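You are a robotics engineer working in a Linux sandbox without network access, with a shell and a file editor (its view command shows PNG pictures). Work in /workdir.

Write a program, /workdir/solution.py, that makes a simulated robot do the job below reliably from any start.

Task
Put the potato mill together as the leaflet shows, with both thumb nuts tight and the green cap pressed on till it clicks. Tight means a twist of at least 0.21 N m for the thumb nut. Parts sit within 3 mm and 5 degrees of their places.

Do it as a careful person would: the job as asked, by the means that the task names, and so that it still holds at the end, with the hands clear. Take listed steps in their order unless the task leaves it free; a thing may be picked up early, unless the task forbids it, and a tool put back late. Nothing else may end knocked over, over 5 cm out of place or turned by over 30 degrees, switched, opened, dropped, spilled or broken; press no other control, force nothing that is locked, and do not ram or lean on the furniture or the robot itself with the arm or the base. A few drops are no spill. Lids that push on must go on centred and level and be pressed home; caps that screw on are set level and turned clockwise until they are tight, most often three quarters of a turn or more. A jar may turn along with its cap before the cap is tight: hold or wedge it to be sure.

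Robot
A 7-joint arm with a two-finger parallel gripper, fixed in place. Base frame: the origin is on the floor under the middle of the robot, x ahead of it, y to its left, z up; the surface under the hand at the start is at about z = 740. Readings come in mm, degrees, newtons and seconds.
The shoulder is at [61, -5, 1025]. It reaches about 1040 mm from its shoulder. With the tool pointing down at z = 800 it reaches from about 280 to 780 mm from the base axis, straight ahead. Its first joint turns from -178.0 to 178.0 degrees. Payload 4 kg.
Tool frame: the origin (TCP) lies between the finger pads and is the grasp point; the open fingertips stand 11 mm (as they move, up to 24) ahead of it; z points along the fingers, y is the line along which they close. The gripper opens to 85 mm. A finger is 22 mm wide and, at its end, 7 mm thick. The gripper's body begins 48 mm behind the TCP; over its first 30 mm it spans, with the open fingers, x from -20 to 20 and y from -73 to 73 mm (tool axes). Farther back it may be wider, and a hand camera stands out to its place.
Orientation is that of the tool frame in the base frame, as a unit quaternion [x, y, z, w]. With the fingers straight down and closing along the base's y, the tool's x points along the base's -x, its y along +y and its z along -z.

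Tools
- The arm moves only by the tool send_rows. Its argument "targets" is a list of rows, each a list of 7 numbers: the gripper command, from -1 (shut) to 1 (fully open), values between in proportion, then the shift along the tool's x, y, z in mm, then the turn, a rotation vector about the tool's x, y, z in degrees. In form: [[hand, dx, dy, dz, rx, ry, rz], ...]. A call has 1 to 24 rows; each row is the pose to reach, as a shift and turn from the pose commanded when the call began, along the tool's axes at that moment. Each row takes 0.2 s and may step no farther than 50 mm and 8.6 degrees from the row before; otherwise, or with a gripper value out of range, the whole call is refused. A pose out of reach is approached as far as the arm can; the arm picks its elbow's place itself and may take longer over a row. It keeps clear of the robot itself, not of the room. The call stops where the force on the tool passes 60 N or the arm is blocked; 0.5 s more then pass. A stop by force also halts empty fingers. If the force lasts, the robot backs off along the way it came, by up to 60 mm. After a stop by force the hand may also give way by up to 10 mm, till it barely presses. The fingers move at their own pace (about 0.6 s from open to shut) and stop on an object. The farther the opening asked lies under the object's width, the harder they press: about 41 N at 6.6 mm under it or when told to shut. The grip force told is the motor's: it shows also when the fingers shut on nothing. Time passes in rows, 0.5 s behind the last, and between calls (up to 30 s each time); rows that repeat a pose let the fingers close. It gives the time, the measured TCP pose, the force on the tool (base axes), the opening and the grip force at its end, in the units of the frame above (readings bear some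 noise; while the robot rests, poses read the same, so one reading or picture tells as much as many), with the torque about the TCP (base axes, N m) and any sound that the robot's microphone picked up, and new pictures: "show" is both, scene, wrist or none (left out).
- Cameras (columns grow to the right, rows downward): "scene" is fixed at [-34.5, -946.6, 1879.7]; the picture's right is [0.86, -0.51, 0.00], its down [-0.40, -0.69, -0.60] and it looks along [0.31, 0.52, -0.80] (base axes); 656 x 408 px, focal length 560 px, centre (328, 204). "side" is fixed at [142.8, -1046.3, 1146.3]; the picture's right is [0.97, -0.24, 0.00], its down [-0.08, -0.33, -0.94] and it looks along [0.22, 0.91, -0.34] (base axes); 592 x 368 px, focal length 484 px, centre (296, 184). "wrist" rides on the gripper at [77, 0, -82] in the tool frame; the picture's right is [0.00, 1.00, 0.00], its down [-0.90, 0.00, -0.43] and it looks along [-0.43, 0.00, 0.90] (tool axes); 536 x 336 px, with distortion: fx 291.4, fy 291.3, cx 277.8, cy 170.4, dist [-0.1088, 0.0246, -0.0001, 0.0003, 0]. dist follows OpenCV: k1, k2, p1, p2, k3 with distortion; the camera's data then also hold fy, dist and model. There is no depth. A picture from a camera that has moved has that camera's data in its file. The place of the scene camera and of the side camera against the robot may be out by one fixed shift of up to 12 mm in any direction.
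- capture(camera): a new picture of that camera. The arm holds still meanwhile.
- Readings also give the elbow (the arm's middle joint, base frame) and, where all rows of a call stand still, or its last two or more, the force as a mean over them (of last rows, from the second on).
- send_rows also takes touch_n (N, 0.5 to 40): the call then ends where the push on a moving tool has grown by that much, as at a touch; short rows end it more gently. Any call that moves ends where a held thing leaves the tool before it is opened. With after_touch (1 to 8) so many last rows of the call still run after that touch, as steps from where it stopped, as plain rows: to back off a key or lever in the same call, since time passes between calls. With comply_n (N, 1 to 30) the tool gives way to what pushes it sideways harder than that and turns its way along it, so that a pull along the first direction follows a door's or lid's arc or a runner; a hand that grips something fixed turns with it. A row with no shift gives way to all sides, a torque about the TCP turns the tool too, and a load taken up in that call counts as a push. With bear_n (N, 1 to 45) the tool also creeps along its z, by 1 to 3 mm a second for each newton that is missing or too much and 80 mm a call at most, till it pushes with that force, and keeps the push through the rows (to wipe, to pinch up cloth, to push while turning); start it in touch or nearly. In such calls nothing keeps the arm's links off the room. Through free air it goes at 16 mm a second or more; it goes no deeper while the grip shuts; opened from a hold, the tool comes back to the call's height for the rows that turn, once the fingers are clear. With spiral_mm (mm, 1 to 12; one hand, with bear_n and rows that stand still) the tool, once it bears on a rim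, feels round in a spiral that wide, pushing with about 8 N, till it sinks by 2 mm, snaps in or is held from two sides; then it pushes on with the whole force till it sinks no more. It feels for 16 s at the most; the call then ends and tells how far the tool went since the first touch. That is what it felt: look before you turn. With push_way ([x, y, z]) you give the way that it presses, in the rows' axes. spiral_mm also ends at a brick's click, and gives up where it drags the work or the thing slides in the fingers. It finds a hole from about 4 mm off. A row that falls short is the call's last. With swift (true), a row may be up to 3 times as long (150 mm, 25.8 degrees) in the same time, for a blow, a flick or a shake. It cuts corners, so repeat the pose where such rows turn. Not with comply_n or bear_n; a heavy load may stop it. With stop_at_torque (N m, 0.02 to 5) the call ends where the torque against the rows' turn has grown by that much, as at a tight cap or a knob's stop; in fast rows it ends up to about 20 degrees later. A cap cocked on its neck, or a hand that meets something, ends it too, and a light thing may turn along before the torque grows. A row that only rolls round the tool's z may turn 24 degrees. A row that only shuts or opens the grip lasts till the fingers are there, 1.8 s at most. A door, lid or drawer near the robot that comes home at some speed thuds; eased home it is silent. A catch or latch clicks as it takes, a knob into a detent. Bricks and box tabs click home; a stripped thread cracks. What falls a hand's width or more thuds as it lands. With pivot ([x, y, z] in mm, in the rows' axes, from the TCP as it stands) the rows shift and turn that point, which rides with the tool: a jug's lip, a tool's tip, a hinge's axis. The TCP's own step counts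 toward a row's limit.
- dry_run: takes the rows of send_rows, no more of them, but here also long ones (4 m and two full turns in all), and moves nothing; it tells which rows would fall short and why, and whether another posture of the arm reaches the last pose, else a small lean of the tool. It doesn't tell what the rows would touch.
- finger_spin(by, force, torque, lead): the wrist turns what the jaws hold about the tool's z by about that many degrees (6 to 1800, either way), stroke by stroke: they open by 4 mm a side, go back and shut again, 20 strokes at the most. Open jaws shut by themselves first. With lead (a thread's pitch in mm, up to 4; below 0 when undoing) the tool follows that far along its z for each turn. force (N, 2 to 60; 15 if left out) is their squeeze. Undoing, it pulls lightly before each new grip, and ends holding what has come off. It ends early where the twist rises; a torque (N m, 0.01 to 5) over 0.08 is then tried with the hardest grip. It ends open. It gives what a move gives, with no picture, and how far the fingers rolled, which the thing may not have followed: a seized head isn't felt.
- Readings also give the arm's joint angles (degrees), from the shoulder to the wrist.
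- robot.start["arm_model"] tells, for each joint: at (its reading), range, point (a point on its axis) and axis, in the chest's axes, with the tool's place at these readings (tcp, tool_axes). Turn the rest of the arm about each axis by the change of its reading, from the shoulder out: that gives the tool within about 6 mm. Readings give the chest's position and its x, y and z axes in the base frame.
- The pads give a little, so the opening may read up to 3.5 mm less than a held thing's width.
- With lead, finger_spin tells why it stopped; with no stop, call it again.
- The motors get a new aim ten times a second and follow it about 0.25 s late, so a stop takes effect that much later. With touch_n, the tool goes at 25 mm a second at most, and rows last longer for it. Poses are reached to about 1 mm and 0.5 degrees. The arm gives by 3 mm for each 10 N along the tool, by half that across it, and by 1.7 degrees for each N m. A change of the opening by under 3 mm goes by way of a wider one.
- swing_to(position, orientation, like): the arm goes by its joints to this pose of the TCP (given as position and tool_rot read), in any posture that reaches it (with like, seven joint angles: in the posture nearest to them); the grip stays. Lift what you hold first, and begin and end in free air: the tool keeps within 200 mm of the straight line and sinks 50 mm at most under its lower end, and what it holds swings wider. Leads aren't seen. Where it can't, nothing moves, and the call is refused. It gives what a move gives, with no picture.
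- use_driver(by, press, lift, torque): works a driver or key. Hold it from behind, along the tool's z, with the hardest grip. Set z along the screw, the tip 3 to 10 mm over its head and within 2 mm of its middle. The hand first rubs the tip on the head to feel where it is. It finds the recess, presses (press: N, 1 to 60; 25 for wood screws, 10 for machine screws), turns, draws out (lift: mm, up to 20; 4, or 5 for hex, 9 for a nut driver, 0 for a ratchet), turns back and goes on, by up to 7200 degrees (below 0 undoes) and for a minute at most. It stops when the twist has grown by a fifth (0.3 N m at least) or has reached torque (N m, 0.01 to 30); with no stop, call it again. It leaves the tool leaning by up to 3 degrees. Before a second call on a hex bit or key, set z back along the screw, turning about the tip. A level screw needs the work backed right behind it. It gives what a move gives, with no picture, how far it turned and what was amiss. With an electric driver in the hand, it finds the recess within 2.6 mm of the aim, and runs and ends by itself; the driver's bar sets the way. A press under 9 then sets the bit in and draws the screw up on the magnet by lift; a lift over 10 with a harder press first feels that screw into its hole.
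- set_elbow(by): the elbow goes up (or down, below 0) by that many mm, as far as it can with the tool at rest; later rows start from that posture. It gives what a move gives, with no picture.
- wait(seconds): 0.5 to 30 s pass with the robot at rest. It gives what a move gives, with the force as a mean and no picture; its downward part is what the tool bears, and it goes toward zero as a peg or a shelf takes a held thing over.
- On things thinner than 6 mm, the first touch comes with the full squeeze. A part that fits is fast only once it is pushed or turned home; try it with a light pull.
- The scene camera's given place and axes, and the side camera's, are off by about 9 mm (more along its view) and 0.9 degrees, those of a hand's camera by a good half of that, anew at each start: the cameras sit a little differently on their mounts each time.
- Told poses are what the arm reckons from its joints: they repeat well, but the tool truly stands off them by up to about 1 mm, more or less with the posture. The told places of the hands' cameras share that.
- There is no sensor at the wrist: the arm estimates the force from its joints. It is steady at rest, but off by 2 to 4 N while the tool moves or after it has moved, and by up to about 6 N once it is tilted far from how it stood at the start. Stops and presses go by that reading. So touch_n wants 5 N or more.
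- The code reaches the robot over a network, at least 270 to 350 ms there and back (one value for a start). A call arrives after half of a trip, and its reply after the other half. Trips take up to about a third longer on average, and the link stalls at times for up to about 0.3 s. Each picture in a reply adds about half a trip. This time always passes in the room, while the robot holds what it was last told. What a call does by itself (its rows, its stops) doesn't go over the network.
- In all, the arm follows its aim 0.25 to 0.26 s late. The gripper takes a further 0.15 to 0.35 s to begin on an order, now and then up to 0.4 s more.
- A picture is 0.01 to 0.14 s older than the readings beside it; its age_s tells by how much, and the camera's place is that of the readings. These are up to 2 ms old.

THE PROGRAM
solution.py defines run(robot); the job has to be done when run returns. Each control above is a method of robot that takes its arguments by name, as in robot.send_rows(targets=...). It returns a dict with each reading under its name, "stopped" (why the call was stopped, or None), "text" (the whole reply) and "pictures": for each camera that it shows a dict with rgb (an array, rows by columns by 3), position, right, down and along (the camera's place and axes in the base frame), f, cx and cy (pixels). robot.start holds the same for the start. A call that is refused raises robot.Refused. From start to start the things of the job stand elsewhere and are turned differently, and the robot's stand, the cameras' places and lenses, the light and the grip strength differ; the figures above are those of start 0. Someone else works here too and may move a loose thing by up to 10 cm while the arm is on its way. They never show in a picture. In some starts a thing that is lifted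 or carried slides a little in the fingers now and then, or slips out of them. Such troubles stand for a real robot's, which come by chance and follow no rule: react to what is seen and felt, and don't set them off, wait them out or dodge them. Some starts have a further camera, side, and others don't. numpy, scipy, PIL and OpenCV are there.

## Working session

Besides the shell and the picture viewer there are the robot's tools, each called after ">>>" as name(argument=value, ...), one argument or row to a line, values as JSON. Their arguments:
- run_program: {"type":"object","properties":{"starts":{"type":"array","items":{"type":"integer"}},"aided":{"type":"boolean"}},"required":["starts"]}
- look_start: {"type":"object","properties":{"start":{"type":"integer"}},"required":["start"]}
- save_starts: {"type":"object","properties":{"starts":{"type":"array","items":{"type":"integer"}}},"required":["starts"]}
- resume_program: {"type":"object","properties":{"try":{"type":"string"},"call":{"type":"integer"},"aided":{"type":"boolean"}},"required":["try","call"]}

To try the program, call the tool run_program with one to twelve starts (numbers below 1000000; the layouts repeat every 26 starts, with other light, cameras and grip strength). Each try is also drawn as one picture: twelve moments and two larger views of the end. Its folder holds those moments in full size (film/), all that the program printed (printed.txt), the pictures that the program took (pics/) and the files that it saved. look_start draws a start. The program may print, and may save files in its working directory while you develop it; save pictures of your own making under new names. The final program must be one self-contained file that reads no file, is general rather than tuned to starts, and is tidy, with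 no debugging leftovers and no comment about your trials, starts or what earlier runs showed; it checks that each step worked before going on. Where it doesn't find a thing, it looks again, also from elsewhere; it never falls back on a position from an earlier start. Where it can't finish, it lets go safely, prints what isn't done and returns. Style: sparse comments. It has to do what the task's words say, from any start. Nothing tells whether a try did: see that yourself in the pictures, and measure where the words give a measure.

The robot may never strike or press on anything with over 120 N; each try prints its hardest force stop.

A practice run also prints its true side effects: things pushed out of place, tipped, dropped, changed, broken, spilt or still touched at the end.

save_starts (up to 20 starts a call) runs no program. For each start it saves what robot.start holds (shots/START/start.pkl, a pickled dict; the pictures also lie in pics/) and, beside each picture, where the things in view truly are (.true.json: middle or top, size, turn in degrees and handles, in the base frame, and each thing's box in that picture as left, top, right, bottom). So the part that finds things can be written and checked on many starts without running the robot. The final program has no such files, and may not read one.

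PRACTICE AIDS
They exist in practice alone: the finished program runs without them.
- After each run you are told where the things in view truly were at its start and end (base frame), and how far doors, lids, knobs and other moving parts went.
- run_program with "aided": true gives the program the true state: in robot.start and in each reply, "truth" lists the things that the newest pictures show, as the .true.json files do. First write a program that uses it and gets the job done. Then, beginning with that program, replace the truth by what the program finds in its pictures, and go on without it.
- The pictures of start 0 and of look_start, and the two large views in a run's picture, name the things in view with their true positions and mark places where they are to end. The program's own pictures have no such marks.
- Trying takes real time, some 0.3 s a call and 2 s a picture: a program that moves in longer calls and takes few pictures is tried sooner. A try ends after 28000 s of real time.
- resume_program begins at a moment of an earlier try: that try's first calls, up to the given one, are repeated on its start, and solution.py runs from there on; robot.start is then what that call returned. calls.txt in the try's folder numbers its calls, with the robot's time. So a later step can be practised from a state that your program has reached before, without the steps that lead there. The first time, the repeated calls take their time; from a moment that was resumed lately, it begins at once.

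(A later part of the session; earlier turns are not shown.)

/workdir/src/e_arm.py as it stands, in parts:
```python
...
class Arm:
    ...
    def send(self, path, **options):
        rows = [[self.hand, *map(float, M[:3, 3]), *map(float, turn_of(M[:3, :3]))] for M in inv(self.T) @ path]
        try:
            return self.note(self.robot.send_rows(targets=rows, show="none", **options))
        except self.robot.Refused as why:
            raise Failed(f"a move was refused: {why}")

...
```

```bash
cd /workdir && grep -v '^  #' runs/012_start13/log.txt | cut -c1-200 | grep -v '^found' | head -150
```

```text
mount [5.56, -4.24, 12.54] [0.13, -0.01, 0.09] []
clearing cream sleeve 1.53 [391.37, 394.85, 740.0]
pick cream sleeve lean 12.0 cost 1.53 support 0.74 moved 0.48 TRUE-est [-1.6, -0.0, 0.0] c [40, 715, 766] yaw 104.0/-90 tilt 0/0.0
width 19.0 20
  slid? 0.82 [0.07, 0.77, -0.22] [-0.15, -0.33, -0.03]
in hand 0.83 0.83 shift [0.02, 0.68, 0.02] turn [-0.05, -0.09, -0.01] TRUE-est [-2.4, 1.2, -0.4] c [389, 396, 800] yaw 91.0/-105 tilt 0/0.2
===== black sleeve 37 110
plan [(np.float64(0.0), 5)] 48
pick black sleeve lean 0.0 cost 5.41 support 0.86 moved 1.0 TRUE-est [-2.4, 1.3, 0.0] c [288, 566, 780] yaw -163.0/-135 tilt 0/0.0
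width 18.4 20
TROUBLE it slipped out of the fingers
base now [0.04, 0.08, 0.0] TRUE-est [-1.4, 0.6, 0.0] c [95, 585, 821] yaw 0.0/-0 tilt 0/0.0
seated? [259, 59] [0.22, -0.01, -0.24] 0.04
plan [(np.float64(0.0), 6)] 48
pick black sleeve lean 0.0 cost 5.62 support 0.86 moved 0.5 TRUE-est [-2.3, 0.6, 0.0] c [177, 697, 770] yaw -48.0/-45 tilt 0/0.0
width 20.1 20
  slid? 0.63 [-0.68, 0.47, -0.5] [0.21, -0.31, 0.0]
in hand 0.62 0.62 shift [-0.43, 0.48, -0.25] turn [0.13, 0.09, 0.0] TRUE-est [-2.0, 1.2, 0.2] c [183, 564, 954] yaw -109.0/-105 tilt 0/0.5
mate [453, 442] [0.76, -0.23, -0.39] [-0.03, 0.08, -0.06] TRUE-est [-2.3, 0.8, 0.4] c [95, 585, 821] yaw 0.0/-0 tilt 0/0.1
  slid? 0.67 [-0.03, -0.01, -0.27] [0.18, -0.18, 0.0]
in hand 0.67 0.67 shift [-0.07, 0.01, -0.06] turn [0.1, 0.01, 0.0] TRUE-est [-1.8, 1.7, 0.7] c [189, 585, 944] yaw -109.0/-105 tilt 1/0.3
mate [865, 844] [-0.22, -0.13, -0.01] [-0.02, 0.05, -0.01] TRUE-est [-2.2, 0.9, 0.4] c [95, 585, 821] yaw 0.0/-0 tilt 0/0.1
down left -0.42 rise 144.0 [0.22, -0.33] [0.2, -0.6, 1.8]
placed 0.84 [0.41, -0.15, 0.0] TRUE-est [-2.5, 1.2, 0.6] c [189, 585, 788] yaw -114.0/-105 tilt 0/0.1
===== black sleeve 76 185
plan [(np.float64(0.0), 6)] 48
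pick black sleeve lean 0.0 cost 6.03 support 0.91 moved 0.66 TRUE-est [-2.5, 1.0, 0.0] c [271, 568, 780] yaw -153.0/-150 tilt 0/0.0
width 20.1 20
  slid? 0.64 [-0.19, 0.43, -0.17] [0.18, 0.14, -0.0]
in hand 0.65 0.65 shift [-0.18, 0.43, -0.13] turn [0.11, 0.12, -0.0] TRUE-est [-2.6, 0.2, 0.4] c [1, 563, 954] yaw -93.0/-90 tilt 0/0.1
mate [396, 363] [-0.05, 0.57, 0.57] [-0.01, -0.08, 0.12] TRUE-est [-2.0, 0.3, -0.2] c [95, 585, 821] yaw 0.0/0 tilt 0/0.1
  slid? 0.72 [0.04, -0.08, 0.0] [0.21, 0.07, -0.0]
in hand 0.72 0.72 shift [0.02, -0.05, 0.01] turn [0.12, 0.02, -0.0] TRUE-est [-1.8, 0.2, 0.2] c [1, 585, 944] yaw -93.0/-90 tilt 0/0.1
mate [745, 691] [0.05, 0.03, -0.01] [-0.01, -0.04, 0.0] TRUE-est [-2.0, 0.3, -0.2] c [95, 585, 821] yaw 0.0/0 tilt 0/0.1
down left 0.66 rise 144.0 [-0.27, 0.12] [-1.9, -2.0, 1.9]
placed 0.86 [-0.64, 0.32, 0.0] TRUE-est [-1.3, 0.0, -0.2] c [1, 585, 788] yaw -97.0/-90 tilt 0/0.1
===== bowl 99 225
plan [(np.float64(0.0), 2)] 0
pick bowl lean 0.0 cost 1.79 support 0.62 moved 1.38 TRUE-est [-1.4, -0.6, 0.0] c [-269, 483, 766] yaw -12.0/-75 tilt 0/0.0
width 5.4 3
  slid? 0.61 [-0.9, 0.65, 0.67] [-0.72, -0.97, 0.03]
in hand 0.49 0.61 shift [-0.9, 0.65, 0.67] turn [-0.72, -0.97, 0.03] TRUE-est [-0.9, -0.2, 0.3] c [95, 584, 950] yaw -102.0/-165 tilt 0/1.0
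mate [223, 197] [-0.34, -0.87, -0.26] [0.06, 0.07, -0.13] TRUE-est [-1.7, 1.2, 0.1] c [95, 585, 821] yaw 0.0/-0 tilt 0/0.1
  slid? 0.59 [-0.51, 0.14, -0.48] [-0.25, 1.88, 0.07]
in hand 0.58 0.58 shift [0.04, 0.04, 0.02] turn [-0.02, -0.05, 0.02] TRUE-est [-1.1, -0.3, 0.4] c [97, 583, 804] yaw -103.0/-165 tilt 1/0.1
mate [183, 157] [-0.07, 0.07, -0.26] [0.03, 0.04, 0.05] TRUE-est [-1.7, 1.2, 0.4] c [95, 585, 821] yaw 0.0/-0 tilt 0/0.1
down left 0.74 rise 8 [-0.08, 0.2] [0.0, -2.8, 2.7]
placed 0.69 [1.17, -1.37, 0.0] TRUE-est [-1.8, 1.5, 0.4] c [96, 584, 784] yaw -103.0/-165 tilt 0/0.1
===== hopper 122 264
plan [(np.float64(12.000000000000002), 4)] 0
pick hopper lean 12.0 cost 4.03 support 0.79 moved 0.91 TRUE-est [-2.2, -0.5, 0.0] c [-174, 641, 766] yaw 0.0/0 tilt 0/0.0
width 3.7 3
  slid? 0.79 [2.08, 0.68, -0.34] [0.56, 0.17, 1.76]
in hand 0.45 0.79 shift [2.08, 0.68, -0.34] turn [0.56, 0.17, 1.76] TRUE-est [-2.8, 0.4, 0.4] c [94, 586, 951] yaw -1.0/-2 tilt 1/1.0
mate [188, 181] [0.4, 0.09, -0.39] [0.02, -0.01, 0.06] TRUE-est [-2.1, 1.1, 0.8] c [95, 585, 821] yaw 0.0/0 tilt 0/0.1
  slid? 0.78 [0.02, -0.04, 0.08] [0.07, 0.09, 0.09]
in hand 0.76 0.76 shift [0.0, -0.0, -0.02] turn [0.05, 0.02, 0.04] TRUE-est [-2.3, 0.3, -0.1] c [95, 585, 940] yaw 0.0/-1 tilt 0/0.3
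mate [340, 334] [-0.04, 0.05, -0.01] [0.05, 0.03, -0.02] TRUE-est [-2.1, 1.1, 0.8] c [95, 585, 821] yaw 0.0/-0 tilt 0/0.2
down left 1.2 rise 84.0 [0.11, -0.09] [-1.0, 1.0, 3.0]
placed 0.85 [-0.45, -0.16, 0.0] TRUE-est [-1.7, 0.3, 0.8] c [95, 584, 844] yaw 0.0/-0 tilt 0/0.2
===== sieve disc 145 308
plan [(np.float64(0.0), 3)] 0
pick sieve disc lean 0.0 cost 2.65 support 0.85 moved 0.33 TRUE-est [-2.2, 0.4, -0.5] c [301, 456, 749] yaw 13.0/-121 tilt 0/0.0
width 22.1 22
  slid? 0.78 [0.29, 0.63, -0.01] [0.04, -0.1, 0.0]
in hand 0.74 0.74 shift [0.19, 0.61, 0.04] turn [0.02, -0.05, 0.0] TRUE-est [-2.5, 0.3, 0.1] c [95, 584, 932] yaw 43.0/-90 tilt 0/0.3
mate [210, 195] [-0.0, 0.4, 0.56] [-0.17, -0.08, 0.01] TRUE-est [-2.0, 0.5, 0.2] c [95, 585, 821] yaw 0.0/-0 tilt 0/0.1
  slid? 0.78 [0.27, 0.01, -0.29] [0.16, -0.11, 0.0]
in hand 0.79 0.79 shift [0.13, 0.03, -0.09] turn [0.06, -0.0, 0.0] TRUE-est [-1.9, 0.6, -0.1] c [95, 585, 851] yaw 43.0/-90 tilt 0/0.2
mate [331, 317] [0.15, 0.08, 0.1] [-0.02, -0.06, 0.02] TRUE-est [-2.1, 0.4, 0.1] c [95, 585, 821] yaw 0.0/0 tilt 0/0.1
down left 0.51 rise 8 [-0.14, 0.13] [-2.3, -1.7, 1.4]
placed 0.7 [0.19, 0.08, 0.0] TRUE-est [-2.2, 0.3, -0.4] c [95, 585, 831] yaw 43.0/-90 tilt 0/0.1
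===== spindle 167 344
plan [(np.float64(12.000000000000002), 1)] 0
pick spindle lean 12.0 cost 1.01 support 0.7 moved 0.72 TRUE-est [-2.1, 0.9, 0.5] c [323, 708, 788] yaw -1.0/178 tilt 0/0.0
width 11.6 12
  slid? 0.85 [0.89, 0.26, -1.26] [0.46, 0.06, 0.04]
in hand 0.8 0.8 shift [0.18, 0.13, -0.23] turn [0.49, 0.13, 0.13] TRUE-est [-1.6, 1.4, 0.6] c [96, 586, 942] yaw 0.0/180 tilt 0/0.4
mate [153, 125] [-0.29, -0.15, 0.0] [0.0, -0.0, 0.0] TRUE-est [-2.0, 0.5, -0.4] c [95, 585, 831] yaw 43.0/-90 tilt 0/0.1
  slid? 0.85 [0.52, 0.02, -0.39] [0.09, 0.68, -0.17]
in hand 0.85 0.85 shift [0.09, -0.02, -0.12] turn [0.08, 0.09, 0.04] TRUE-est [-2.4, 1.0, -0.3] c [95, 585, 901] yaw 1.0/-180 tilt 0/0.1
mate [226, 181] [-0.09, -0.0, 0.0] [0.0, -0.0, 0.0] TRUE-est [-1.9, 0.5, -0.4] c [95, 585, 831] yaw 43.0/-90 tilt 0/0.1
down left 0.32 rise 16.0 [-0.05, 0.08] [-0.2, -0.5, 2.0]
placed 0.76 [-0.0, 0.03, 0.0] TRUE-est [-1.9, 1.4, 0.6] c [95, 586, 873] yaw 0.0/180 tilt 0/0.1
===== cream sleeve 190 381
plan [(np.float64(0.0), 3)] 0
pick cream sleeve lean 0.0 cost 2.85 support 0.85 moved 0.18 TRUE-est [-2.0, 1.8, 0.0] c [390, 397, 766] yaw 91.0/-135 tilt 0/0.0
width 20.1 20
in hand 0.86 0.86 shift [0.35, 0.71, 0.23] turn [-0.18, -0.11, -0.0] TRUE-est [-2.3, 0.9, -0.7] c [168, 579, 949] yaw 61.0/-165 tilt 1/0.4
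mate [148, 135] [-0.59, -0.66, -0.17] [0.15, 0.04, -0.07] TRUE-est [-1.5, 1.3, 0.3] c [95, 585, 821] yaw 0.0/-0 tilt 0/0.1
in hand 0.91 0.91 shift [0.11, 0.11, -0.01] turn [-0.13, 0.06, -0.0] TRUE-est [-2.4, 1.4, -0.5] c [188, 585, 939] yaw 61.0/-165 tilt 0/0.3
mate [271, 249] [-0.03, -0.02, -0.11] [0.07, -0.04, 0.01] TRUE-est [-1.4, 1.4, 0.4] c [95, 585, 821] yaw 0.0/-0 tilt 0/0.1
down left 1.11 rise 76.0 [0.08, 0.11] [2.7, -1.4, 4.3]
placed 0.82 [-0.19, 0.4, 0.0] TRUE-est [-2.2, 1.1, 0.4] c [188, 585, 852] yaw 61.0/-165 tilt 0/0.1
===== cream sleeve 212 420
plan [(np.float64(0.0), 3)] 0
pick cream sleeve lean 0.0 cost 3.07 support 0.82 moved 0.54 TRUE-est [-2.4, 1.2, 0.0] c [433, 525, 766] yaw -142.0/-120 tilt 0/0.0
width 18.4 20
in hand 0.88 0.88 shift [-0.03, 0.71, -0.18] turn [-0.16, 0.14, -0.0] TRUE-est [-2.0, 0.1, 0.2] c [21, 578, 949] yaw -37.0/-15 tilt 1/0.6
mate [151, 144] [0.37, 1.01, 0.04] [-0.12, -0.01, -0.04] TRUE-est [-1.8, 0.2, 0.3] c [95, 585, 821] yaw 0.0/-0 tilt 0/0.0
in hand 0.85 0.85 shift [0.11, -0.02, -0.12] turn [0.01, 0.04, -0.0] TRUE-est [-2.2, -0.0, 0.8] c [1, 585, 941] yaw -38.0/-15 tilt 0/0.4
mate [273, 250] [0.12, -0.11, 0.26] [-0.01, -0.02, 0.01] TRUE-est [-1.9, 0.3, 0.1] c [95, 585, 821] yaw 0.0/-0 tilt 0/0.0
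down left 0.35 rise 76.0 [-0.21, 0.25] [-0.2, -0.4, 1.9]
placed 0.86 [-0.55, 0.66, 0.0] TRUE-est [-1.3, 0.5, 0.1] c [1, 586, 852] yaw -38.0/-15 tilt 0/0.0
===== brass collar 235 460
plan [(np.float64(12.000000000000002), 7)] 0
pick brass collar lean 12.0 cost 6.82 support 0.75 moved 0.63 TRUE-est [-1.7, 0.8, 0.0] c [221, 687, 752] yaw 93.0/-60 tilt 0/0.0
width 22.4 22.4
  slid? 0.81 [0.96, 0.72, -1.87] [-0.27, -0.78, -0.06]
in hand 0.73 0.73 shift [-0.12, 0.52, -0.3] turn [-0.1, 0.0, -0.02] TRUE-est [-2.3, 0.7, -0.7] c [89, 564, 954] yaw 47.0/-105 tilt 1/0.4
mate [411, 316] [0.19, -0.42, 0.0] [-0.01, 0.12, -0.22] TRUE-est [-2.0, 1.7, 0.6] c [95, 586, 873] yaw 0.0/179 tilt 0/0.1
  slid? 0.79 [0.76, 0.29, -1.01] [-0.42, -0.44, -0.09]
in hand 0.75 0.75 shift [0.04, 0.11, -0.12] turn [-0.12, -0.03, -0.02] TRUE-est [-2.7, 0.2, -0.9] c [94, 585, 943] yaw 47.0/-105 tilt 0/0.1
mate [670, 532] [-0.04, 0.31, 0.0] [0.06, 0.14, 0.1] TRUE-est [-2.0, 1.5, 0.6] c [95, 586, 873] yaw 0.0/179 tilt 0/0.2
down left 0.28 rise 66.7 [0.19, 0.54] [-1.3, -2.0, 3.3]
placed 0.8 [-0.16, -0.01, 0.0] TRUE-est [-1.8, 0.5, -0.2] c [95, 585, 865] yaw 46.0/-105 tilt 0/0.0
===== bridge 257 501
plan [(np.float64(-12.000000000000002), 4)] 0
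pick bridge lean -12.0 cost 4.27 support 0.9 moved 0.83 TRUE-est [-1.8, 1.5, 0.0] c [54, 401, 746] yaw -173.0/-173 tilt 0/0.0
width 18.0 17
in hand 0.88 0.88 shift [-0.24, 0.35, -0.13] turn [-0.03, -0.06, -0.42] TRUE-est [-2.2, 1.2, 0.2] c [95, 585, 948] yaw -180.0/-180 tilt 0/0.3
mate [0, 0] [0.0, 0.0, 0.0] [-0.0, 0.0, 0.0] TRUE-est [-1.9, 0.3, 0.1] c [95, 585, 821] yaw 0.0/-0 tilt 0/0.0
in hand 0.87 0.87 shift [-0.04, 0.01, 0.01] turn [0.02, 0.05, -0.0] TRUE-est [-2.1, 1.7, 0.1] c [95, 587, 938] yaw -180.0/-180 tilt 0/0.1
mate [0, 0] [0.0, 0.0, 0.0] [-0.0, 0.0, 0.0] TRUE-est [-1.9, 0.3, 0.1] c [95, 585, 821] yaw 0.0/-0 tilt 0/0.0
down left 0.94 rise 42.0 [0.19, -0.49] [-0.5, -4.6, 5.1]
placed 0.84 [0.09, -0.39, 0.0] TRUE-est [-1.9, 1.7, 0.1] c [95, 586, 884] yaw 180.0/-180 tilt 0/0.0
===== thumb nut 279 539
plan [(np.float64(0.0), 3)] 0
pick thumb nut lean 0.0 cost 2.92 support 0.86 moved 0.71 TRUE-est [-2.3, 1.4, -0.5] c [436, 442, 747] yaw -23.0/-150 tilt 0/0.0
width 29.6 29
  slid? 0.84 [-0.09, 0.67, -0.34] [-0.28, -0.67, -0.0]
in hand 0.82 0.82 shift [-0.08, 0.57, -0.15] turn [-0.0, -0.06, -0.0] TRUE-est [-1.5, 1.7, 0.6] c [168, 580, 932] yaw -37.0/-165 tilt 1/0.1
mate [121, 117] [-0.31, -0.87, -0.29] [0.08, 0.04, -0.03] TRUE-est [-1.6, 1.3, 0.4] c [95, 585, 821] yaw 0.0/-0 tilt 0/0.1
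  slid? 0.84 [0.11, 0.21, -0.33] [-0.47, -0.64, -0.0]
in hand 0.81 0.81 shift [0.03, 0.07, -0.05] turn [-0.06, -0.07, -0.0] TRUE-est [-1.7, 1.1, 0.2] c [189, 584, 921] yaw -37.0/-165 tilt 1/0.0
mate [213, 201] [-0.05, -0.07, -0.07] [0.01, -0.05, 0.02] TRUE-est [-1.5, 1.4, 0.4] c [95, 585, 821] yaw 0.0/-0 tilt 0/0.1
down left 0.91 rise 12.0 [0.54, 0.27] [-2.2, -2.2, 4.1]
placed 0.85 [-0.21, 0.29, 0.0] TRUE-est [-1.2, 1.3, 1.9] c [189, 585, 905] yaw -36.0/-165 tilt 0/0.1
stroke 0.0 23 [77.41, 45.1, -0.0, 62.76, 0.03, 72.04, 86.51] [77.41, 45.1, -0.0, 62.76, 0.03, 72.04, -89.49]
run stopped in row 8: the torque grew by the amount asked; the commanded pose is now the measured one 28.9 [0.38, -0.3, -0.03] [-0.1, -1.9, 2.5]
firm None 23.66 [0.47, -0.35, -0.07] [0.0, -0.31, 0.02]
run None 28.9 [0.43, -0.35, -0.09] [-1.4, 6.4, 0.6]
run None 28.9 [0.38, -0.43, 0.04] [-0.4, 6.9, 1.3]
run None 28.9 [0.24, -0.16, -0.11] [0.6, 5.4, 1.7]
run None 28.9 [0.18, -0.33, 0.03] [0.4, 5.1, 2.7]
run None 29.2 [0.45, -0.44, 0.13] [0.9, 2.6, 2.9]
run None 29.6 [0.26, -0.37, 0.15] [1.0, 2.3, -0.2]
run None 29.6 [0.2, -0.46, 0.14] [2.2, -1.9, 2.6]
run stopped in row 7: the torque grew by the amount asked; the commanded pose is now the measured one 29.9 [0.47, -0.48, -0.02] [-1.5, -3.0, 1.3]
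firm None 23.56 [0.32, -0.42, -0.02] [0.51, -0.19, -0.06]
```

```bash
cd /workdir && for s in 13 16 18; do echo "--- $s"; grep -v '^  #' runs/012_start$s/log.txt | sed -n '/^stroke/,$p' | sed 's/; the commanded pose is now the measured one//; s/the torque grew by the amount asked/TQ/' | grep -E '^(stroke|run|firm|=====|FAILED|real|TROUBLE|placed)' | cut -c1-130; done
```

```text
--- 13
stroke 0.0 23 [77.41, 45.1, -0.0, 62.76, 0.03, 72.04, 86.51] [77.41, 45.1, -0.0, 62.76, 0.03, 72.04, -89.49]
run stopped in row 8: TQ 28.9 [0.38, -0.3, -0.03] [-0.1, -1.9, 2.5]
firm None 23.66 [0.47, -0.35, -0.07] [0.0, -0.31, 0.02]
run None 28.9 [0.43, -0.35, -0.09] [-1.4, 6.4, 0.6]
run None 28.9 [0.38, -0.43, 0.04] [-0.4, 6.9, 1.3]
run None 28.9 [0.24, -0.16, -0.11] [0.6, 5.4, 1.7]
run None 28.9 [0.18, -0.33, 0.03] [0.4, 5.1, 2.7]
run None 29.2 [0.45, -0.44, 0.13] [0.9, 2.6, 2.9]
run None 29.6 [0.26, -0.37, 0.15] [1.0, 2.3, -0.2]
run None 29.6 [0.2, -0.46, 0.14] [2.2, -1.9, 2.6]
run stopped in row 7: TQ 29.9 [0.47, -0.48, -0.02] [-1.5, -3.0, 1.3]
firm None 23.56 [0.32, -0.42, -0.02] [0.51, -0.19, -0.06]
run None 29.6 [0.26, -0.47, 0.12] [1.2, -5.5, 3.6]
run None 29.6 [0.29, -0.18, -0.06] [2.5, -8.5, 3.4]
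run None 29.9 [0.05, -0.46, 0.04] [0.9, -7.7, 2.7]
run None 29.6 [-0.2, -0.25, 0.01] [2.0, -8.9, 6.1]
run None 29.6 [-0.02, -0.39, 0.04] [-0.9, -10.4, 4.8]
run None 29.6 [-0.03, -0.2, 0.22] [0.9, -13.7, 4.8]
run stopped in row 23: the held thing left the tool 40.1 [0.4, -0.17, -0.13] [0.9, -2.2, 1.7]
firm stopped in row 3: TQ 1.34 [0.16, -0.12, -0.04] [0.23, -0.35, -0.01]
placed 0.77 [-0.53, -2.04, 0.0] TRUE-est [-1.9, -0.4, -0.1] c [188, 581, 897] yaw -56.0/-0 tilt 0/0.1
===== thumb nut 379 828
placed 0.83 [0.11, -0.0, 0.0] TRUE-est [-2.1, 1.2, 2.0] c [0, 585, 905] yaw 57.0/-121 tilt 0/0.1
stroke 0.0 23 [95.0, 43.53, -1.46, 65.92, 1.13, 70.47, 90.37] [95.0, 43.53, -1.46, 65.92, 1.13, 70.47, -85.63]
run None 29.2 [0.07, -0.19, 0.09] [-2.6, 2.4, 4.7]
run stopped in row 3: TQ 29.2 [0.15, -0.05, 0.06] [1.5, 0.1, 1.6]
firm None 23.94 [0.43, -0.08, 0.05] [0.09, -0.08, 0.01]
run None 29.6 [0.26, -0.35, 0.09] [-0.1, 1.6, 1.9]
run None 29.6 [0.28, -0.23, -0.02] [-0.2, -1.4, 6.9]
run stopped in row 6: TQ 29.6 [0.45, -0.22, -0.02] [-0.8, -1.5, 1.9]
firm None 23.72 [0.12, -0.17, 0.0] [0.02, -0.32, -0.04]
run None 28.9 [0.53, -0.12, -0.02] [0.2, -3.1, 5.6]
run stopped in row 5: TQ 29.2 [0.37, -0.36, 0.14] [-0.6, -1.1, 2.6]
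firm None 23.72 [0.29, -0.38, -0.03] [0.26, -0.17, 0.01]
run None 29.6 [0.42, -0.24, 0.0] [0.0, -2.5, 1.8]
run None 29.6 [0.25, -0.34, 0.0] [-2.8, 0.5, 4.9]
run None 28.9 [0.16, -0.2, 0.03] [-3.6, -0.4, 2.7]
run None 29.2 [0.31, -0.13, -0.04] [-1.8, -1.1, 5.1]
run None 29.2 [0.13, -0.04, -0.14] [0.6, -0.5, 1.3]
run stopped in row 8: TQ 29.6 [0.03, -0.07, -0.01] [-0.2, -0.1, 2.7]
firm None 23.72 [0.26, -0.36, -0.21] [0.16, 0.04, -0.05]
run None 29.2 [0.27, -0.2, 0.04] [-0.6, -2.5, 4.3]
run stopped in row 12: TQ 29.2 [0.16, -0.52, 0.01] [-1.3, -1.9, 2.6]
firm None 23.94 [0.04, -0.25, 0.06] [0.16, -0.48, 0.08]
run None 29.9 [0.46, -0.3, 0.11] [-2.7, -1.0, 3.0]
run None 29.9 [0.26, -0.49, -0.08] [2.3, -3.6, 2.4]
run None 29.9 [0.28, -0.57, 0.1] [-2.5, 0.3, 6.3]
FAILED it does not get tight
real 2106.78 cpu 90.58 sim 1144.5
--- 16
stroke 0.0 23 [74.41, 39.82, -0.0, 73.21, -0.11, 66.76, 88.82] [74.41, 39.82, -0.0, 73.21, -0.11, 66.76, -87.18]
run None 28.7 [0.23, 0.03, 0.08] [-0.7, 4.7, 0.9]
run None 29.0 [0.27, 0.33, 0.11] [4.2, 5.7, 0.8]
run stopped in row 9: TQ 28.7 [0.2, 0.29, 0.0] [1.8, -0.6, 0.1]
firm None 23.9 [0.18, 0.2, 0.1] [0.04, 0.06, 0.14]
run None 29.7 [-0.08, 0.01, 0.29] [1.9, 2.8, 2.3]
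run None 28.7 [0.19, 0.21, 0.17] [0.4, 2.8, 2.7]
run stopped in row 16: TQ 28.7 [0.16, 0.13, 0.08] [1.3, -0.9, 0.2]
firm None 23.68 [0.14, 0.36, 0.09] [0.06, 0.06, 0.24]
run None 28.7 [0.24, 0.12, 0.05] [0.0, 1.3, 2.9]
run stopped in row 7: TQ 29.0 [0.26, 0.35, -0.08] [2.7, -1.5, -0.6]
firm None 24.05 [0.21, 0.21, -0.11] [0.13, 0.08, 0.17]
run stopped in row 5: TQ 28.7 [0.21, 0.11, 0.09] [1.6, -1.1, -0.5]
firm None 23.68 [0.13, 0.15, 0.16] [0.1, 0.29, 0.05]
run None 30.1 [0.22, -0.02, 0.27] [1.9, 2.8, 0.9]
run stopped in row 5: TQ 28.7 [0.06, 0.28, 0.17] [2.0, 0.1, 0.6]
firm None 24.05 [0.16, 0.4, 0.19] [0.11, 0.42, 0.12]
run None 29.0 [0.16, -0.06, 0.08] [2.5, 1.9, 2.2]
run None 29.0 [0.37, 0.15, 0.05] [3.7, 1.4, 2.4]
run None 29.7 [0.31, 0.35, 0.18] [1.8, 0.5, 2.0]
run None 30.1 [0.29, 0.13, 0.14] [2.9, 2.4, 1.7]
run stopped in row 4: TQ 30.1 [0.02, 0.28, 0.1] [0.8, 1.1, 0.1]
firm None 23.79 [0.0, 0.1, 0.0] [0.03, 0.17, 0.16]
run None 29.7 [0.12, 0.4, 0.28] [2.5, 0.5, 1.2]
run stopped in row 12: TQ 28.7 [0.06, 0.27, 0.31] [2.6, -0.5, 0.2]
firm stopped in row 6: TQ 5.46 [0.04, 0.15, 0.24] [0.07, 0.34, 0.2]
placed 0.85 [-0.06, 0.79, 0.0] TRUE-est [-0.9, 0.7, 0.3] c [209, 541, 897] yaw -82.0/-1 tilt 0/0.2
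===== thumb nut 384 867
placed 0.82 [-0.39, -0.12, 0.0] TRUE-est [-1.3, 0.7, 2.0] c [21, 544, 905] yaw 172.0/-16 tilt 0/0.0
stroke 0.0 23 [93.96, 38.01, 0.0, 76.65, 0.05, 65.35, 85.0] [93.96, 38.01, 0.0, 76.65, 0.05, 65.35, -91.0]
run None 29.7 [-0.23, 0.36, 0.24] [1.9, -3.8, 2.4]
run stopped in row 3: TQ 29.7 [0.03, 0.16, 0.04] [0.9, -1.3, -0.5]
firm None 23.8 [0.21, 0.24, 0.15] [0.17, 0.06, 0.18]
run None 29.7 [0.22, 0.04, 0.23] [-0.4, -1.2, 2.7]
run None 28.7 [0.22, 0.02, 0.18] [1.5, -3.5, 2.4]
run None 29.0 [0.25, 0.18, 0.17] [1.0, -3.4, 0.3]
run None 29.7 [0.31, 0.26, 0.06] [0.7, -2.2, 2.8]
run stopped in row 6: TQ 29.7 [0.01, 0.0, 0.18] [0.7, -0.4, -0.8]
firm None 23.69 [-0.01, 0.16, 0.2] [0.27, 0.19, 0.1]
run None 28.7 [0.13, 0.13, 0.09] [3.8, -0.7, 2.2]
run stopped in row 9: TQ 29.0 [0.21, 0.21, 0.08] [0.4, -0.5, -0.4]
firm None 23.69 [0.21, 0.33, 0.09] [0.06, 0.46, 0.28]
run None 30.1 [0.31, 0.09, 0.27] [1.1, -1.8, 2.8]
run None 29.0 [0.05, 0.02, 0.13] [2.1, -1.5, 0.9]
run stopped in row 4: TQ 28.7 [0.17, 0.43, 0.1] [0.7, -0.4, -1.0]
firm None 24.05 [0.12, 0.22, 0.23] [0.18, -0.04, 0.21]
run None 28.7 [-0.01, 0.31, 0.29] [0.6, -3.1, 2.0]
run None 29.0 [0.22, 0.16, -0.04] [0.3, 0.7, 0.1]
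run None 29.7 [0.12, 0.33, 0.23] [0.7, -2.7, 0.2]
run None 29.0 [0.36, 0.21, 0.19] [1.1, -0.4, 0.1]
run None 29.7 [0.07, 0.2, 0.19] [3.2, -2.7, -0.5]
run None 29.7 [0.13, 0.3, 0.21] [2.2, -2.6, -0.3]
FAILED it does not get tight
real 2098.07 cpu 112.16 sim 1174.4
--- 18
stroke 0.0 23 [91.57, 30.43, -0.0, 90.69, 0.06, 58.84, 91.35] [91.57, 30.43, -0.0, 90.69, 0.06, 58.84, -84.65]
run stopped in row 16: TQ 29.1 [0.28, 0.23, 0.12] [0.3, -0.8, 1.2]
firm None 23.82 [0.43, 0.02, 0.14] [0.11, 0.09, 0.17]
run None 28.8 [0.24, 0.35, 0.17] [-0.7, -2.3, 5.6]
run stopped in row 3: TQ 29.1 [0.49, 0.02, 0.11] [1.2, -2.3, -1.4]
firm None 23.82 [0.35, 0.13, 0.11] [0.53, 0.34, 0.14]
run None 29.6 [0.56, 0.45, 0.09] [-2.3, -2.6, 3.2]
run None 29.6 [0.14, 0.5, 0.13] [-5.1, 2.4, -0.7]
run None 30.1 [0.61, 0.4, 0.07] [-7.3, -1.7, 1.3]
run None 28.8 [0.49, 0.3, 0.2] [-10.0, -1.0, 0.9]
run None 28.8 [0.33, 0.42, 0.22] [-8.3, -1.8, 1.5]
run None 28.8 [0.58, 0.54, 0.15] [-8.5, -1.6, 0.8]
run None 28.8 [0.52, 0.44, 0.23] [-9.4, -2.6, 2.4]
run None 28.8 [0.7, 0.69, 0.18] [-8.7, -2.7, -1.0]
run None 28.8 [0.49, 0.48, 0.2] [-8.2, -2.1, 1.9]
run None 28.8 [0.68, 0.62, 0.14] [-8.8, -2.9, -1.4]
run None 28.8 [0.75, 0.23, 0.2] [-11.1, -3.5, 1.9]
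run None 28.8 [0.63, 0.46, 0.08] [-10.5, -0.7, 0.1]
run None 28.8 [0.77, 0.4, 0.16] [-9.5, -3.7, -1.2]
run None 28.8 [0.42, 0.67, 0.19] [-9.2, -1.1, 0.8]
run None 28.8 [0.27, 0.47, 0.14] [-8.3, -2.3, 1.4]
FAILED it does not get tight
real 1656.9 cpu 76.84 sim 926.4
```

```bash
cd /workdir && sed -n '/^stroke/,/^placed/p' runs/012_start13/log.txt | head -120 | sed 's/; the commanded pose is now the measured one//; s/the torque grew by the amount asked/TQ/; s/send_rows //' | grep -E "'n': (2[0-9]|[4-9]|1[0-9])" | cut -c1-210 | head -44
```

```text
  #301 {'touch_n': 10, 'n': 11, 'to': [0.0, -0.4, 0.1, 45.6, -0.1, -0.1, -0.1]} t 586.9 p [189.8, 584.4, 917.3] F [0, -2, 2] w 43.2 q [76, 45, -4, 62, 3, 73, 85]  
  #303 {'stop_at_torque': 0.175, 'n': 23, 'to': [-0.4, 0.0, -1.1, 1.2, -0.1, -0.4, 176.3]} t 590.9 p [189.6, 585.2, 917.6] F [0, -2, 2] w 28.9 q [81, 45, 7, 62, -5, 72, 45] stopped in row 8: TQ 
  #305 {'n': 7, 'to': [0.0, -1.1, -0.6, -0.4, 0.1, -0.0, -44.9]} t 594.5 p [189.2, 583.8, 918.1] F [-1, -3, 1] w 43.2 q [75, 45, -5, 62, 4, 73, 84]  
  #307 {'stop_at_torque': 0.35, 'n': 21, 'to': [-1.0, -0.2, -1.2, 0.6, 0.1, 0.2, 24.0]} t 601.3 p [189.7, 585.1, 918.1] F [-1, 4, 1] w 29.6 q [78, 45, 2, 63, -1, 72, 64]  
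  #309 {'n': 4, 'to': [0.0, -0.6, -1.0, 0.2, 0.2, -0.0, -23.7]} t 604.7 p [189.3, 581.4, 916.9] F [0, -1, 1] w 43.5 q [75, 45, -4, 63, 3, 72, 84]  
  #311 {'stop_at_torque': 0.175, 'n': 23, 'to': [-0.4, 0.3, -0.8, 1.9, -0.1, -0.4, 175.6]} t 612.2 p [188.1, 585.2, 917.5] F [-1, 6, 1] w 28.9 q [93, 48, 35, 63, -26, 76, -73]  
  #313 {'n': 23, 'to': [0.0, 1.7, 0.9, -0.4, -0.6, 0.1, -175.4]} t 619.4 p [189.8, 579.8, 916.0] F [-1, -2, 0] w 43.2 q [74, 45, -6, 63, 5, 72, 83]  
  #315 {'stop_at_torque': 0.175, 'n': 23, 'to': [-0.4, 2.0, -0.6, 0.5, 0.7, 0.1, 175.6]} t 626.4 p [188.1, 584.0, 916.5] F [0, 7, 1] w 28.9 q [93, 47, 34, 64, -26, 75, -73]  
  #317 {'n': 23, 'to': [0.0, 1.4, -0.2, -1.5, -0.3, -0.3, -175.9]} t 633.5 p [189.6, 579.8, 916.8] F [-1, -1, 2] w 43.2 q [74, 46, -7, 62, 6, 73, 83]  
  #319 {'stop_at_torque': 0.175, 'n': 23, 'to': [-0.4, 1.6, 0.3, 1.3, 0.2, 0.5, 176.0]} t 640.3 p [188.5, 583.8, 916.9] F [1, 5, 2] w 28.9 q [92, 47, 33, 64, -25, 75, -74]  
  #321 {'n': 23, 'to': [0.0, 1.0, -0.4, -1.1, -0.3, -0.2, -175.9]} t 647.6 p [189.3, 580.3, 916.3] F [-1, -2, 4] w 43.2 q [73, 46, -9, 62, 6, 73, 82]  
  #323 {'stop_at_torque': 0.175, 'n': 23, 'to': [-0.4, 0.3, 0.4, 0.8, 0.2, 0.3, 175.6]} t 654.6 p [189.5, 583.3, 916.5] F [0, 5, 3] w 28.9 q [92, 47, 32, 64, -23, 75, -75]  
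  #325 {'n': 23, 'to': [0.0, -0.0, -0.6, -1.4, 0.1, 0.1, -175.8]} t 661.8 p [189.7, 581.5, 917.2] F [-1, 0, 0] w 43.2 q [73, 45, -9, 63, 7, 72, 82]  
  #327 {'stop_at_torque': 0.175, 'n': 23, 'to': [-0.4, 0.5, 0.4, 1.1, 0.3, -0.1, 175.6]} t 668.4 p [189.5, 583.5, 916.8] F [1, 3, 3] w 29.2 q [92, 47, 31, 64, -23, 75, -75]  
  #329 {'n': 23, 'to': [0.0, 0.1, -0.5, -1.2, -0.3, -0.2, -175.9]} t 675.4 p [188.9, 582.5, 917.0] F [-2, 0, 1] w 43.2 q [73, 46, -10, 62, 8, 73, 82]  
  #331 {'stop_at_torque': 0.175, 'n': 23, 'to': [-0.4, 0.1, 0.4, 0.7, 0.0, 0.5, 175.9]} t 682.4 p [190.7, 582.9, 916.6] F [1, 2, 0] w 29.6 q [91, 47, 31, 64, -23, 75, -75]  
  #333 {'n': 23, 'to': [0.0, -1.4, -0.8, -1.3, -0.1, -0.2, -175.8]} t 689.6 p [188.0, 584.2, 917.4] F [0, -2, 2] w 43.5 q [73, 46, -10, 62, 8, 73, 82]  
  #335 {'stop_at_torque': 0.175, 'n': 23, 'to': [-0.4, -1.6, 0.2, 0.9, 0.1, -0.0, 176.0]} t 696.4 p [191.8, 583.0, 917.1] F [2, -2, 3] w 29.6 q [91, 47, 30, 63, -22, 75, -76]  
  #337 {'n': 23, 'to': [0.0, 0.3, -0.5, -0.6, -0.6, 0.2, -176.1]} t 703.1 p [189.7, 584.3, 917.3] F [0, -2, 2] w 42.8 q [72, 46, -11, 62, 9, 73, 81]  
  #339 {'stop_at_torque': 0.175, 'n': 23, 'to': [-0.4, -0.3, 0.3, 1.1, 0.7, 0.1, 176.0]} t 706.9 p [189.8, 584.1, 917.3] F [-2, -3, 1] w 29.9 q [77, 45, -1, 63, 0, 72, 45] stopped in row 7: TQ 
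  #341 {'n': 6, 'to': [0.0, 0.0, -0.2, -0.7, -0.0, -0.3, -41.2]} t 710.3 p [189.9, 584.2, 917.9] F [-2, -2, 1] w 42.8 q [72, 46, -11, 62, 9, 73, 81]  
  #343 {'stop_at_torque': 0.35, 'n': 21, 'to': [-1.0, 0.2, 0.6, 0.3, -0.1, 0.3, 23.9]} t 717.2 p [189.8, 583.6, 917.9] F [-1, -5, 3] w 28.9 q [74, 45, -7, 62, 5, 73, 60]  
  #345 {'n': 4, 'to': [0.0, -0.1, -1.1, -0.1, -0.1, -0.2, -24.1]} t 720.2 p [188.9, 583.7, 917.6] F [0, -4, 1] w 43.2 q [72, 45, -11, 63, 8, 72, 82]  
  #347 {'stop_at_torque': 0.175, 'n': 23, 'to': [-0.4, -0.4, 0.6, 1.3, -0.1, -0.5, 176.2]} t 727.4 p [191.2, 583.0, 917.2] F [1, -6, 4] w 29.6 q [91, 47, 30, 63, -22, 75, -76]  
  #349 {'n': 23, 'to': [0.0, -1.8, -0.6, -0.8, 0.3, 0.1, -176.4]} t 734.6 p [187.9, 585.3, 916.9] F [0, -2, 1] w 42.8 q [72, 46, -12, 62, 9, 73, 81]  
  #351 {'stop_at_torque': 0.175, 'n': 23, 'to': [-0.4, -2.0, 0.7, 1.2, -0.2, 0.3, 176.4]} t 741.4 p [192.9, 582.7, 916.5] F [2, -8, 3] w 29.6 q [90, 47, 29, 63, -22, 75, -76]  
  #353 {'n': 23, 'to': [0.0, -3.4, -0.6, -1.4, 0.0, 0.5, -176.3]} t 748.5 p [187.1, 586.1, 917.5] F [-1, -3, 0] w 42.8 q [72, 46, -12, 62, 9, 72, 81]  
  #355 {'stop_at_torque': 0.175, 'n': 23, 'to': [-0.4, -3.3, 0.5, 1.2, -0.1, -0.4, 176.3]} t 755.3 p [193.9, 582.2, 916.4] F [1, -8, 3] w 29.9 q [90, 47, 28, 63, -20, 74, -76]  
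  #357 {'n': 23, 'to': [0.0, -4.6, -0.8, -1.5, 0.1, 0.1, -176.2]} t 762.6 p [186.2, 587.8, 917.3] F [0, -1, 2] w 42.8 q [72, 46, -13, 62, 10, 73, 80]  
  #359 {'stop_at_torque': 0.175, 'n': 23, 'to': [-0.4, -4.5, 0.6, 1.6, -0.2, 0.2, 176.3]} t 769.6 p [194.1, 582.4, 916.5] F [2, -9, 6] w 29.6 q [90, 47, 27, 63, -19, 75, -78]  
  #361 {'n': 23, 'to': [0.0, -4.7, -0.6, -1.4, 0.9, 0.6, -176.8]} t 776.8 p [185.7, 588.9, 917.2] F [0, -3, 2] w 43.5 q [70, 46, -16, 62, 12, 72, 80]  
  #363 {'stop_at_torque': 0.175, 'n': 23, 'to': [-0.4, -5.1, 0.7, 0.6, -0.8, -0.3, 176.9]} t 785.6 p [193.2, 582.9, 917.0] F [-1, -10, 5] w 29.6 q [89, 46, 25, 63, -18, 74, -78]  
  #365 {'n': 23, 'to': [0.0, -3.8, -0.4, -0.8, 0.3, 0.1, -176.2]} t 792.9 p [186.9, 589.9, 918.2] F [-2, -2, 2] w 42.8 q [70, 47, -17, 62, 13, 73, 79]  
  #367 {'stop_at_torque': 0.175, 'n': 23, 'to': [-0.4, -3.8, 0.3, 1.1, -0.6, 0.2, 176.2]} t 799.7 p [193.0, 582.7, 916.8] F [1, -14, 5] w 29.6 q [89, 46, 25, 63, -18, 74, -78]  
  #369 {'n': 23, 'to': [0.0, -3.6, -0.5, -1.0, 0.7, 0.1, -176.4]} t 806.9 p [187.5, 589.8, 917.1] F [-1, -1, 2] w 42.8 q [70, 46, -18, 62, 13, 72, 79]  
  #371 {'stop_at_torque': 0.175, 'n': 23, 'to': [-0.4, -3.5, 0.1, 0.4, -0.5, 0.6, 176.3]} t 813.7 p [207.4, 585.0, 918.9] F [1, -2, 2] w 40.1 q [86, 46, 21, 63, -14, 73, -62] stopped in row 23: the held thing l
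  #373 {'n': 21, 'to': [0.0, -18.2, -0.2, -0.1, 1.8, -0.8, -159.2]} t 820.1 p [189.8, 584.0, 918.3] F [0, -2, 2] w 42.8 q [70, 46, -17, 62, 13, 73, 79]  
  #375 {'stop_at_torque': 0.35, 'n': 22, 'to': [-1.0, 0.1, 2.8, 0.7, -0.3, 0.2, 24.3]} t 823.4 p [189.0, 581.2, 918.4] F [-1, -2, 2] w 29.6 q [70, 46, -17, 62, 13, 73, 77] stopped in row 3: TQ 
  #378 {'n': 7, 'to': [0.0, -0.0, 0.0, -60.0, 0.0, 0.0, 0.0]} t 828.0 p [189.4, 583.6, 978.0] F [-2, -2, 1] w 43.5 q [70, 44, -18, 55, 13, 82, 79]  
  #403 {'touch_n': 10, 'n': 11, 'to': [0.0, 0.0, -0.2, 45.5, 0.2, 0.1, -0.2]} t 878.0 p [1.2, 584.5, 917.7] F [-2, -2, 3] w 42.8 q [96, 44, 0, 65, 0, 71, 91]  
  #405 {'stop_at_torque': 0.175, 'n': 23, 'to': [-0.4, 0.1, -0.4, 1.4, -0.1, 0.1, 176.0]} t 884.8 p [0.6, 584.7, 916.8] F [-3, 2, 5] w 29.2 q [115, 47, 40, 67, -30, 76, -66]  
  #407 {'n': 23, 'to': [0.0, 0.4, -0.5, -1.7, -0.3, 0.7, -176.0]} t 891.6 p [1.2, 584.7, 917.2] F [0, -1, 2] w 43.2 q [96, 43, 0, 66, 0, 70, 91]  
  #409 {'stop_at_torque': 0.175, 'n': 23, 'to': [-0.4, 0.3, -0.4, 1.5, 0.3, -0.5, 176.1]} t 894.5 p [1.4, 585.1, 917.9] F [2, 0, 2] w 29.2 q [96, 44, 0, 66, 0, 71, 90] stopped in row 3: TQ 
  #413 {'stop_at_torque': 0.35, 'n': 21, 'to': [-1.0, 0.1, -0.4, 0.8, 0.3, 0.0, 24.0]} t 903.8 p [1.1, 584.9, 918.3] F [1, 3, 5] w 29.2 q [98, 44, 4, 66, -3, 71, 69]  
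```

```bash
cd /workdir && grep -h finger_spin runs/011_start1/log.txt runs/011_start6/log.txt | cut -c1-520
```

```text
  #262 finger_spin {'by': 1800, 'force': 15, 'torque': 0.35, 'lead': 1.25} t 550.0 p [143.3, 444.4, 920.2] F [-1, 0, 1] w 44.7 q [70, 27, -12, 97, 5, 56, -30]  fingers rolled: 810.0 | strokes: 6
  #264 finger_spin {'by': 1800, 'force': 15, 'torque': 0.35, 'lead': 1.25} t 618.1 p [143.6, 444.1, 916.4] F [0, 1, 1] w 44.7 q [85, 26, 10, 98, -6, 55, -160]  fingers rolled: 860.0 | strokes: 6
  #266 finger_spin {'by': 1800, 'force': 15, 'torque': 0.35, 'lead': 1.25} t 673.0 p [143.9, 444.6, 914.9] F [0, 0, 2] w 44.7 q [75, 27, -5, 98, 2, 55, -95] the twist at the wrist rose to the torque asked for fingers rolled: 501.0 | strokes: 5 | stopped: the twist at the wrist rose to the torque asked for
  #291 finger_spin {'by': 1800, 'force': 15, 'torque': 0.35, 'lead': 1.25} t 779.5 p [-32.3, 511.7, 920.9] F [-1, -2, 1] w 44.1 q [87, 37, -21, 81, 12, 64, 14]  fingers rolled: 560.0 | strokes: 7
  #293 finger_spin {'by': 1800, 'force': 15, 'torque': 0.35, 'lead': 1.25} t 840.5 p [-32.0, 511.6, 917.7] F [0, -1, 1] w 44.1 q [94, 35, -9, 83, 5, 62, -50]  fingers rolled: 790.0 | strokes: 5
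  #295 finger_spin {'by': 1800, 'force': 15, 'torque': 0.35, 'lead': 1.25} t 900.6 p [-32.1, 511.4, 914.5] F [0, -1, 1] w 44.1 q [96, 35, -6, 84, 3, 61, -69]  fingers rolled: 740.0 | strokes: 5
  #266 finger_spin {'by': 1800, 'force': 15, 'torque': 0.35, 'lead': 1.25} t 582.9 p [139.9, 454.3, 919.4] F [-2, 2, -1] w 44.0 q [90, 28, 15, 94, -8, 59, -147]  fingers rolled: 800.0 | strokes: 5
  #268 finger_spin {'by': 1800, 'force': 15, 'torque': 0.35, 'lead': 1.25} t 655.9 p [140.0, 454.9, 916.1] F [0, 0, -1] w 44.0 q [90, 29, 16, 95, -9, 59, -156]  fingers rolled: 910.0 | strokes: 6
  #270 finger_spin {'by': 1800, 'force': 15, 'torque': 0.35, 'lead': 1.25} t 738.4 p [139.8, 454.5, 913.6] F [-2, 2, 0] w 44.0 q [60, 33, -31, 93, 19, 61, 11] the twist at the wrist rose to the torque asked for fingers rolled: 696.0 | strokes: 8 | stopped: the twist at the wrist rose to the torque asked for
  #295 finger_spin {'by': 1800, 'force': 15, 'torque': 0.35, 'lead': 1.25} t 849.2 p [-46.2, 481.8, 920.1] F [-1, 1, 0] w 44.8 q [82, 35, -32, 89, 20, 61, 47]  fingers rolled: 530.0 | strokes: 7
  #297 finger_spin {'by': 1800, 'force': 15, 'torque': 0.35, 'lead': 1.25} t 911.8 p [-46.2, 482.2, 917.0] F [-1, 2, 0] w 45.2 q [90, 33, -20, 89, 12, 59, -16]  fingers rolled: 790.0 | strokes: 5
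  #299 finger_spin {'by': 1800, 'force': 15, 'torque': 0.35, 'lead': 1.25} t 987.3 p [-46.3, 481.6, 914.4] F [-1, 1, -1] w 44.4 q [93, 32, -14, 89, 9, 59, -44]  fingers rolled: 930.0 | strokes: 6
```

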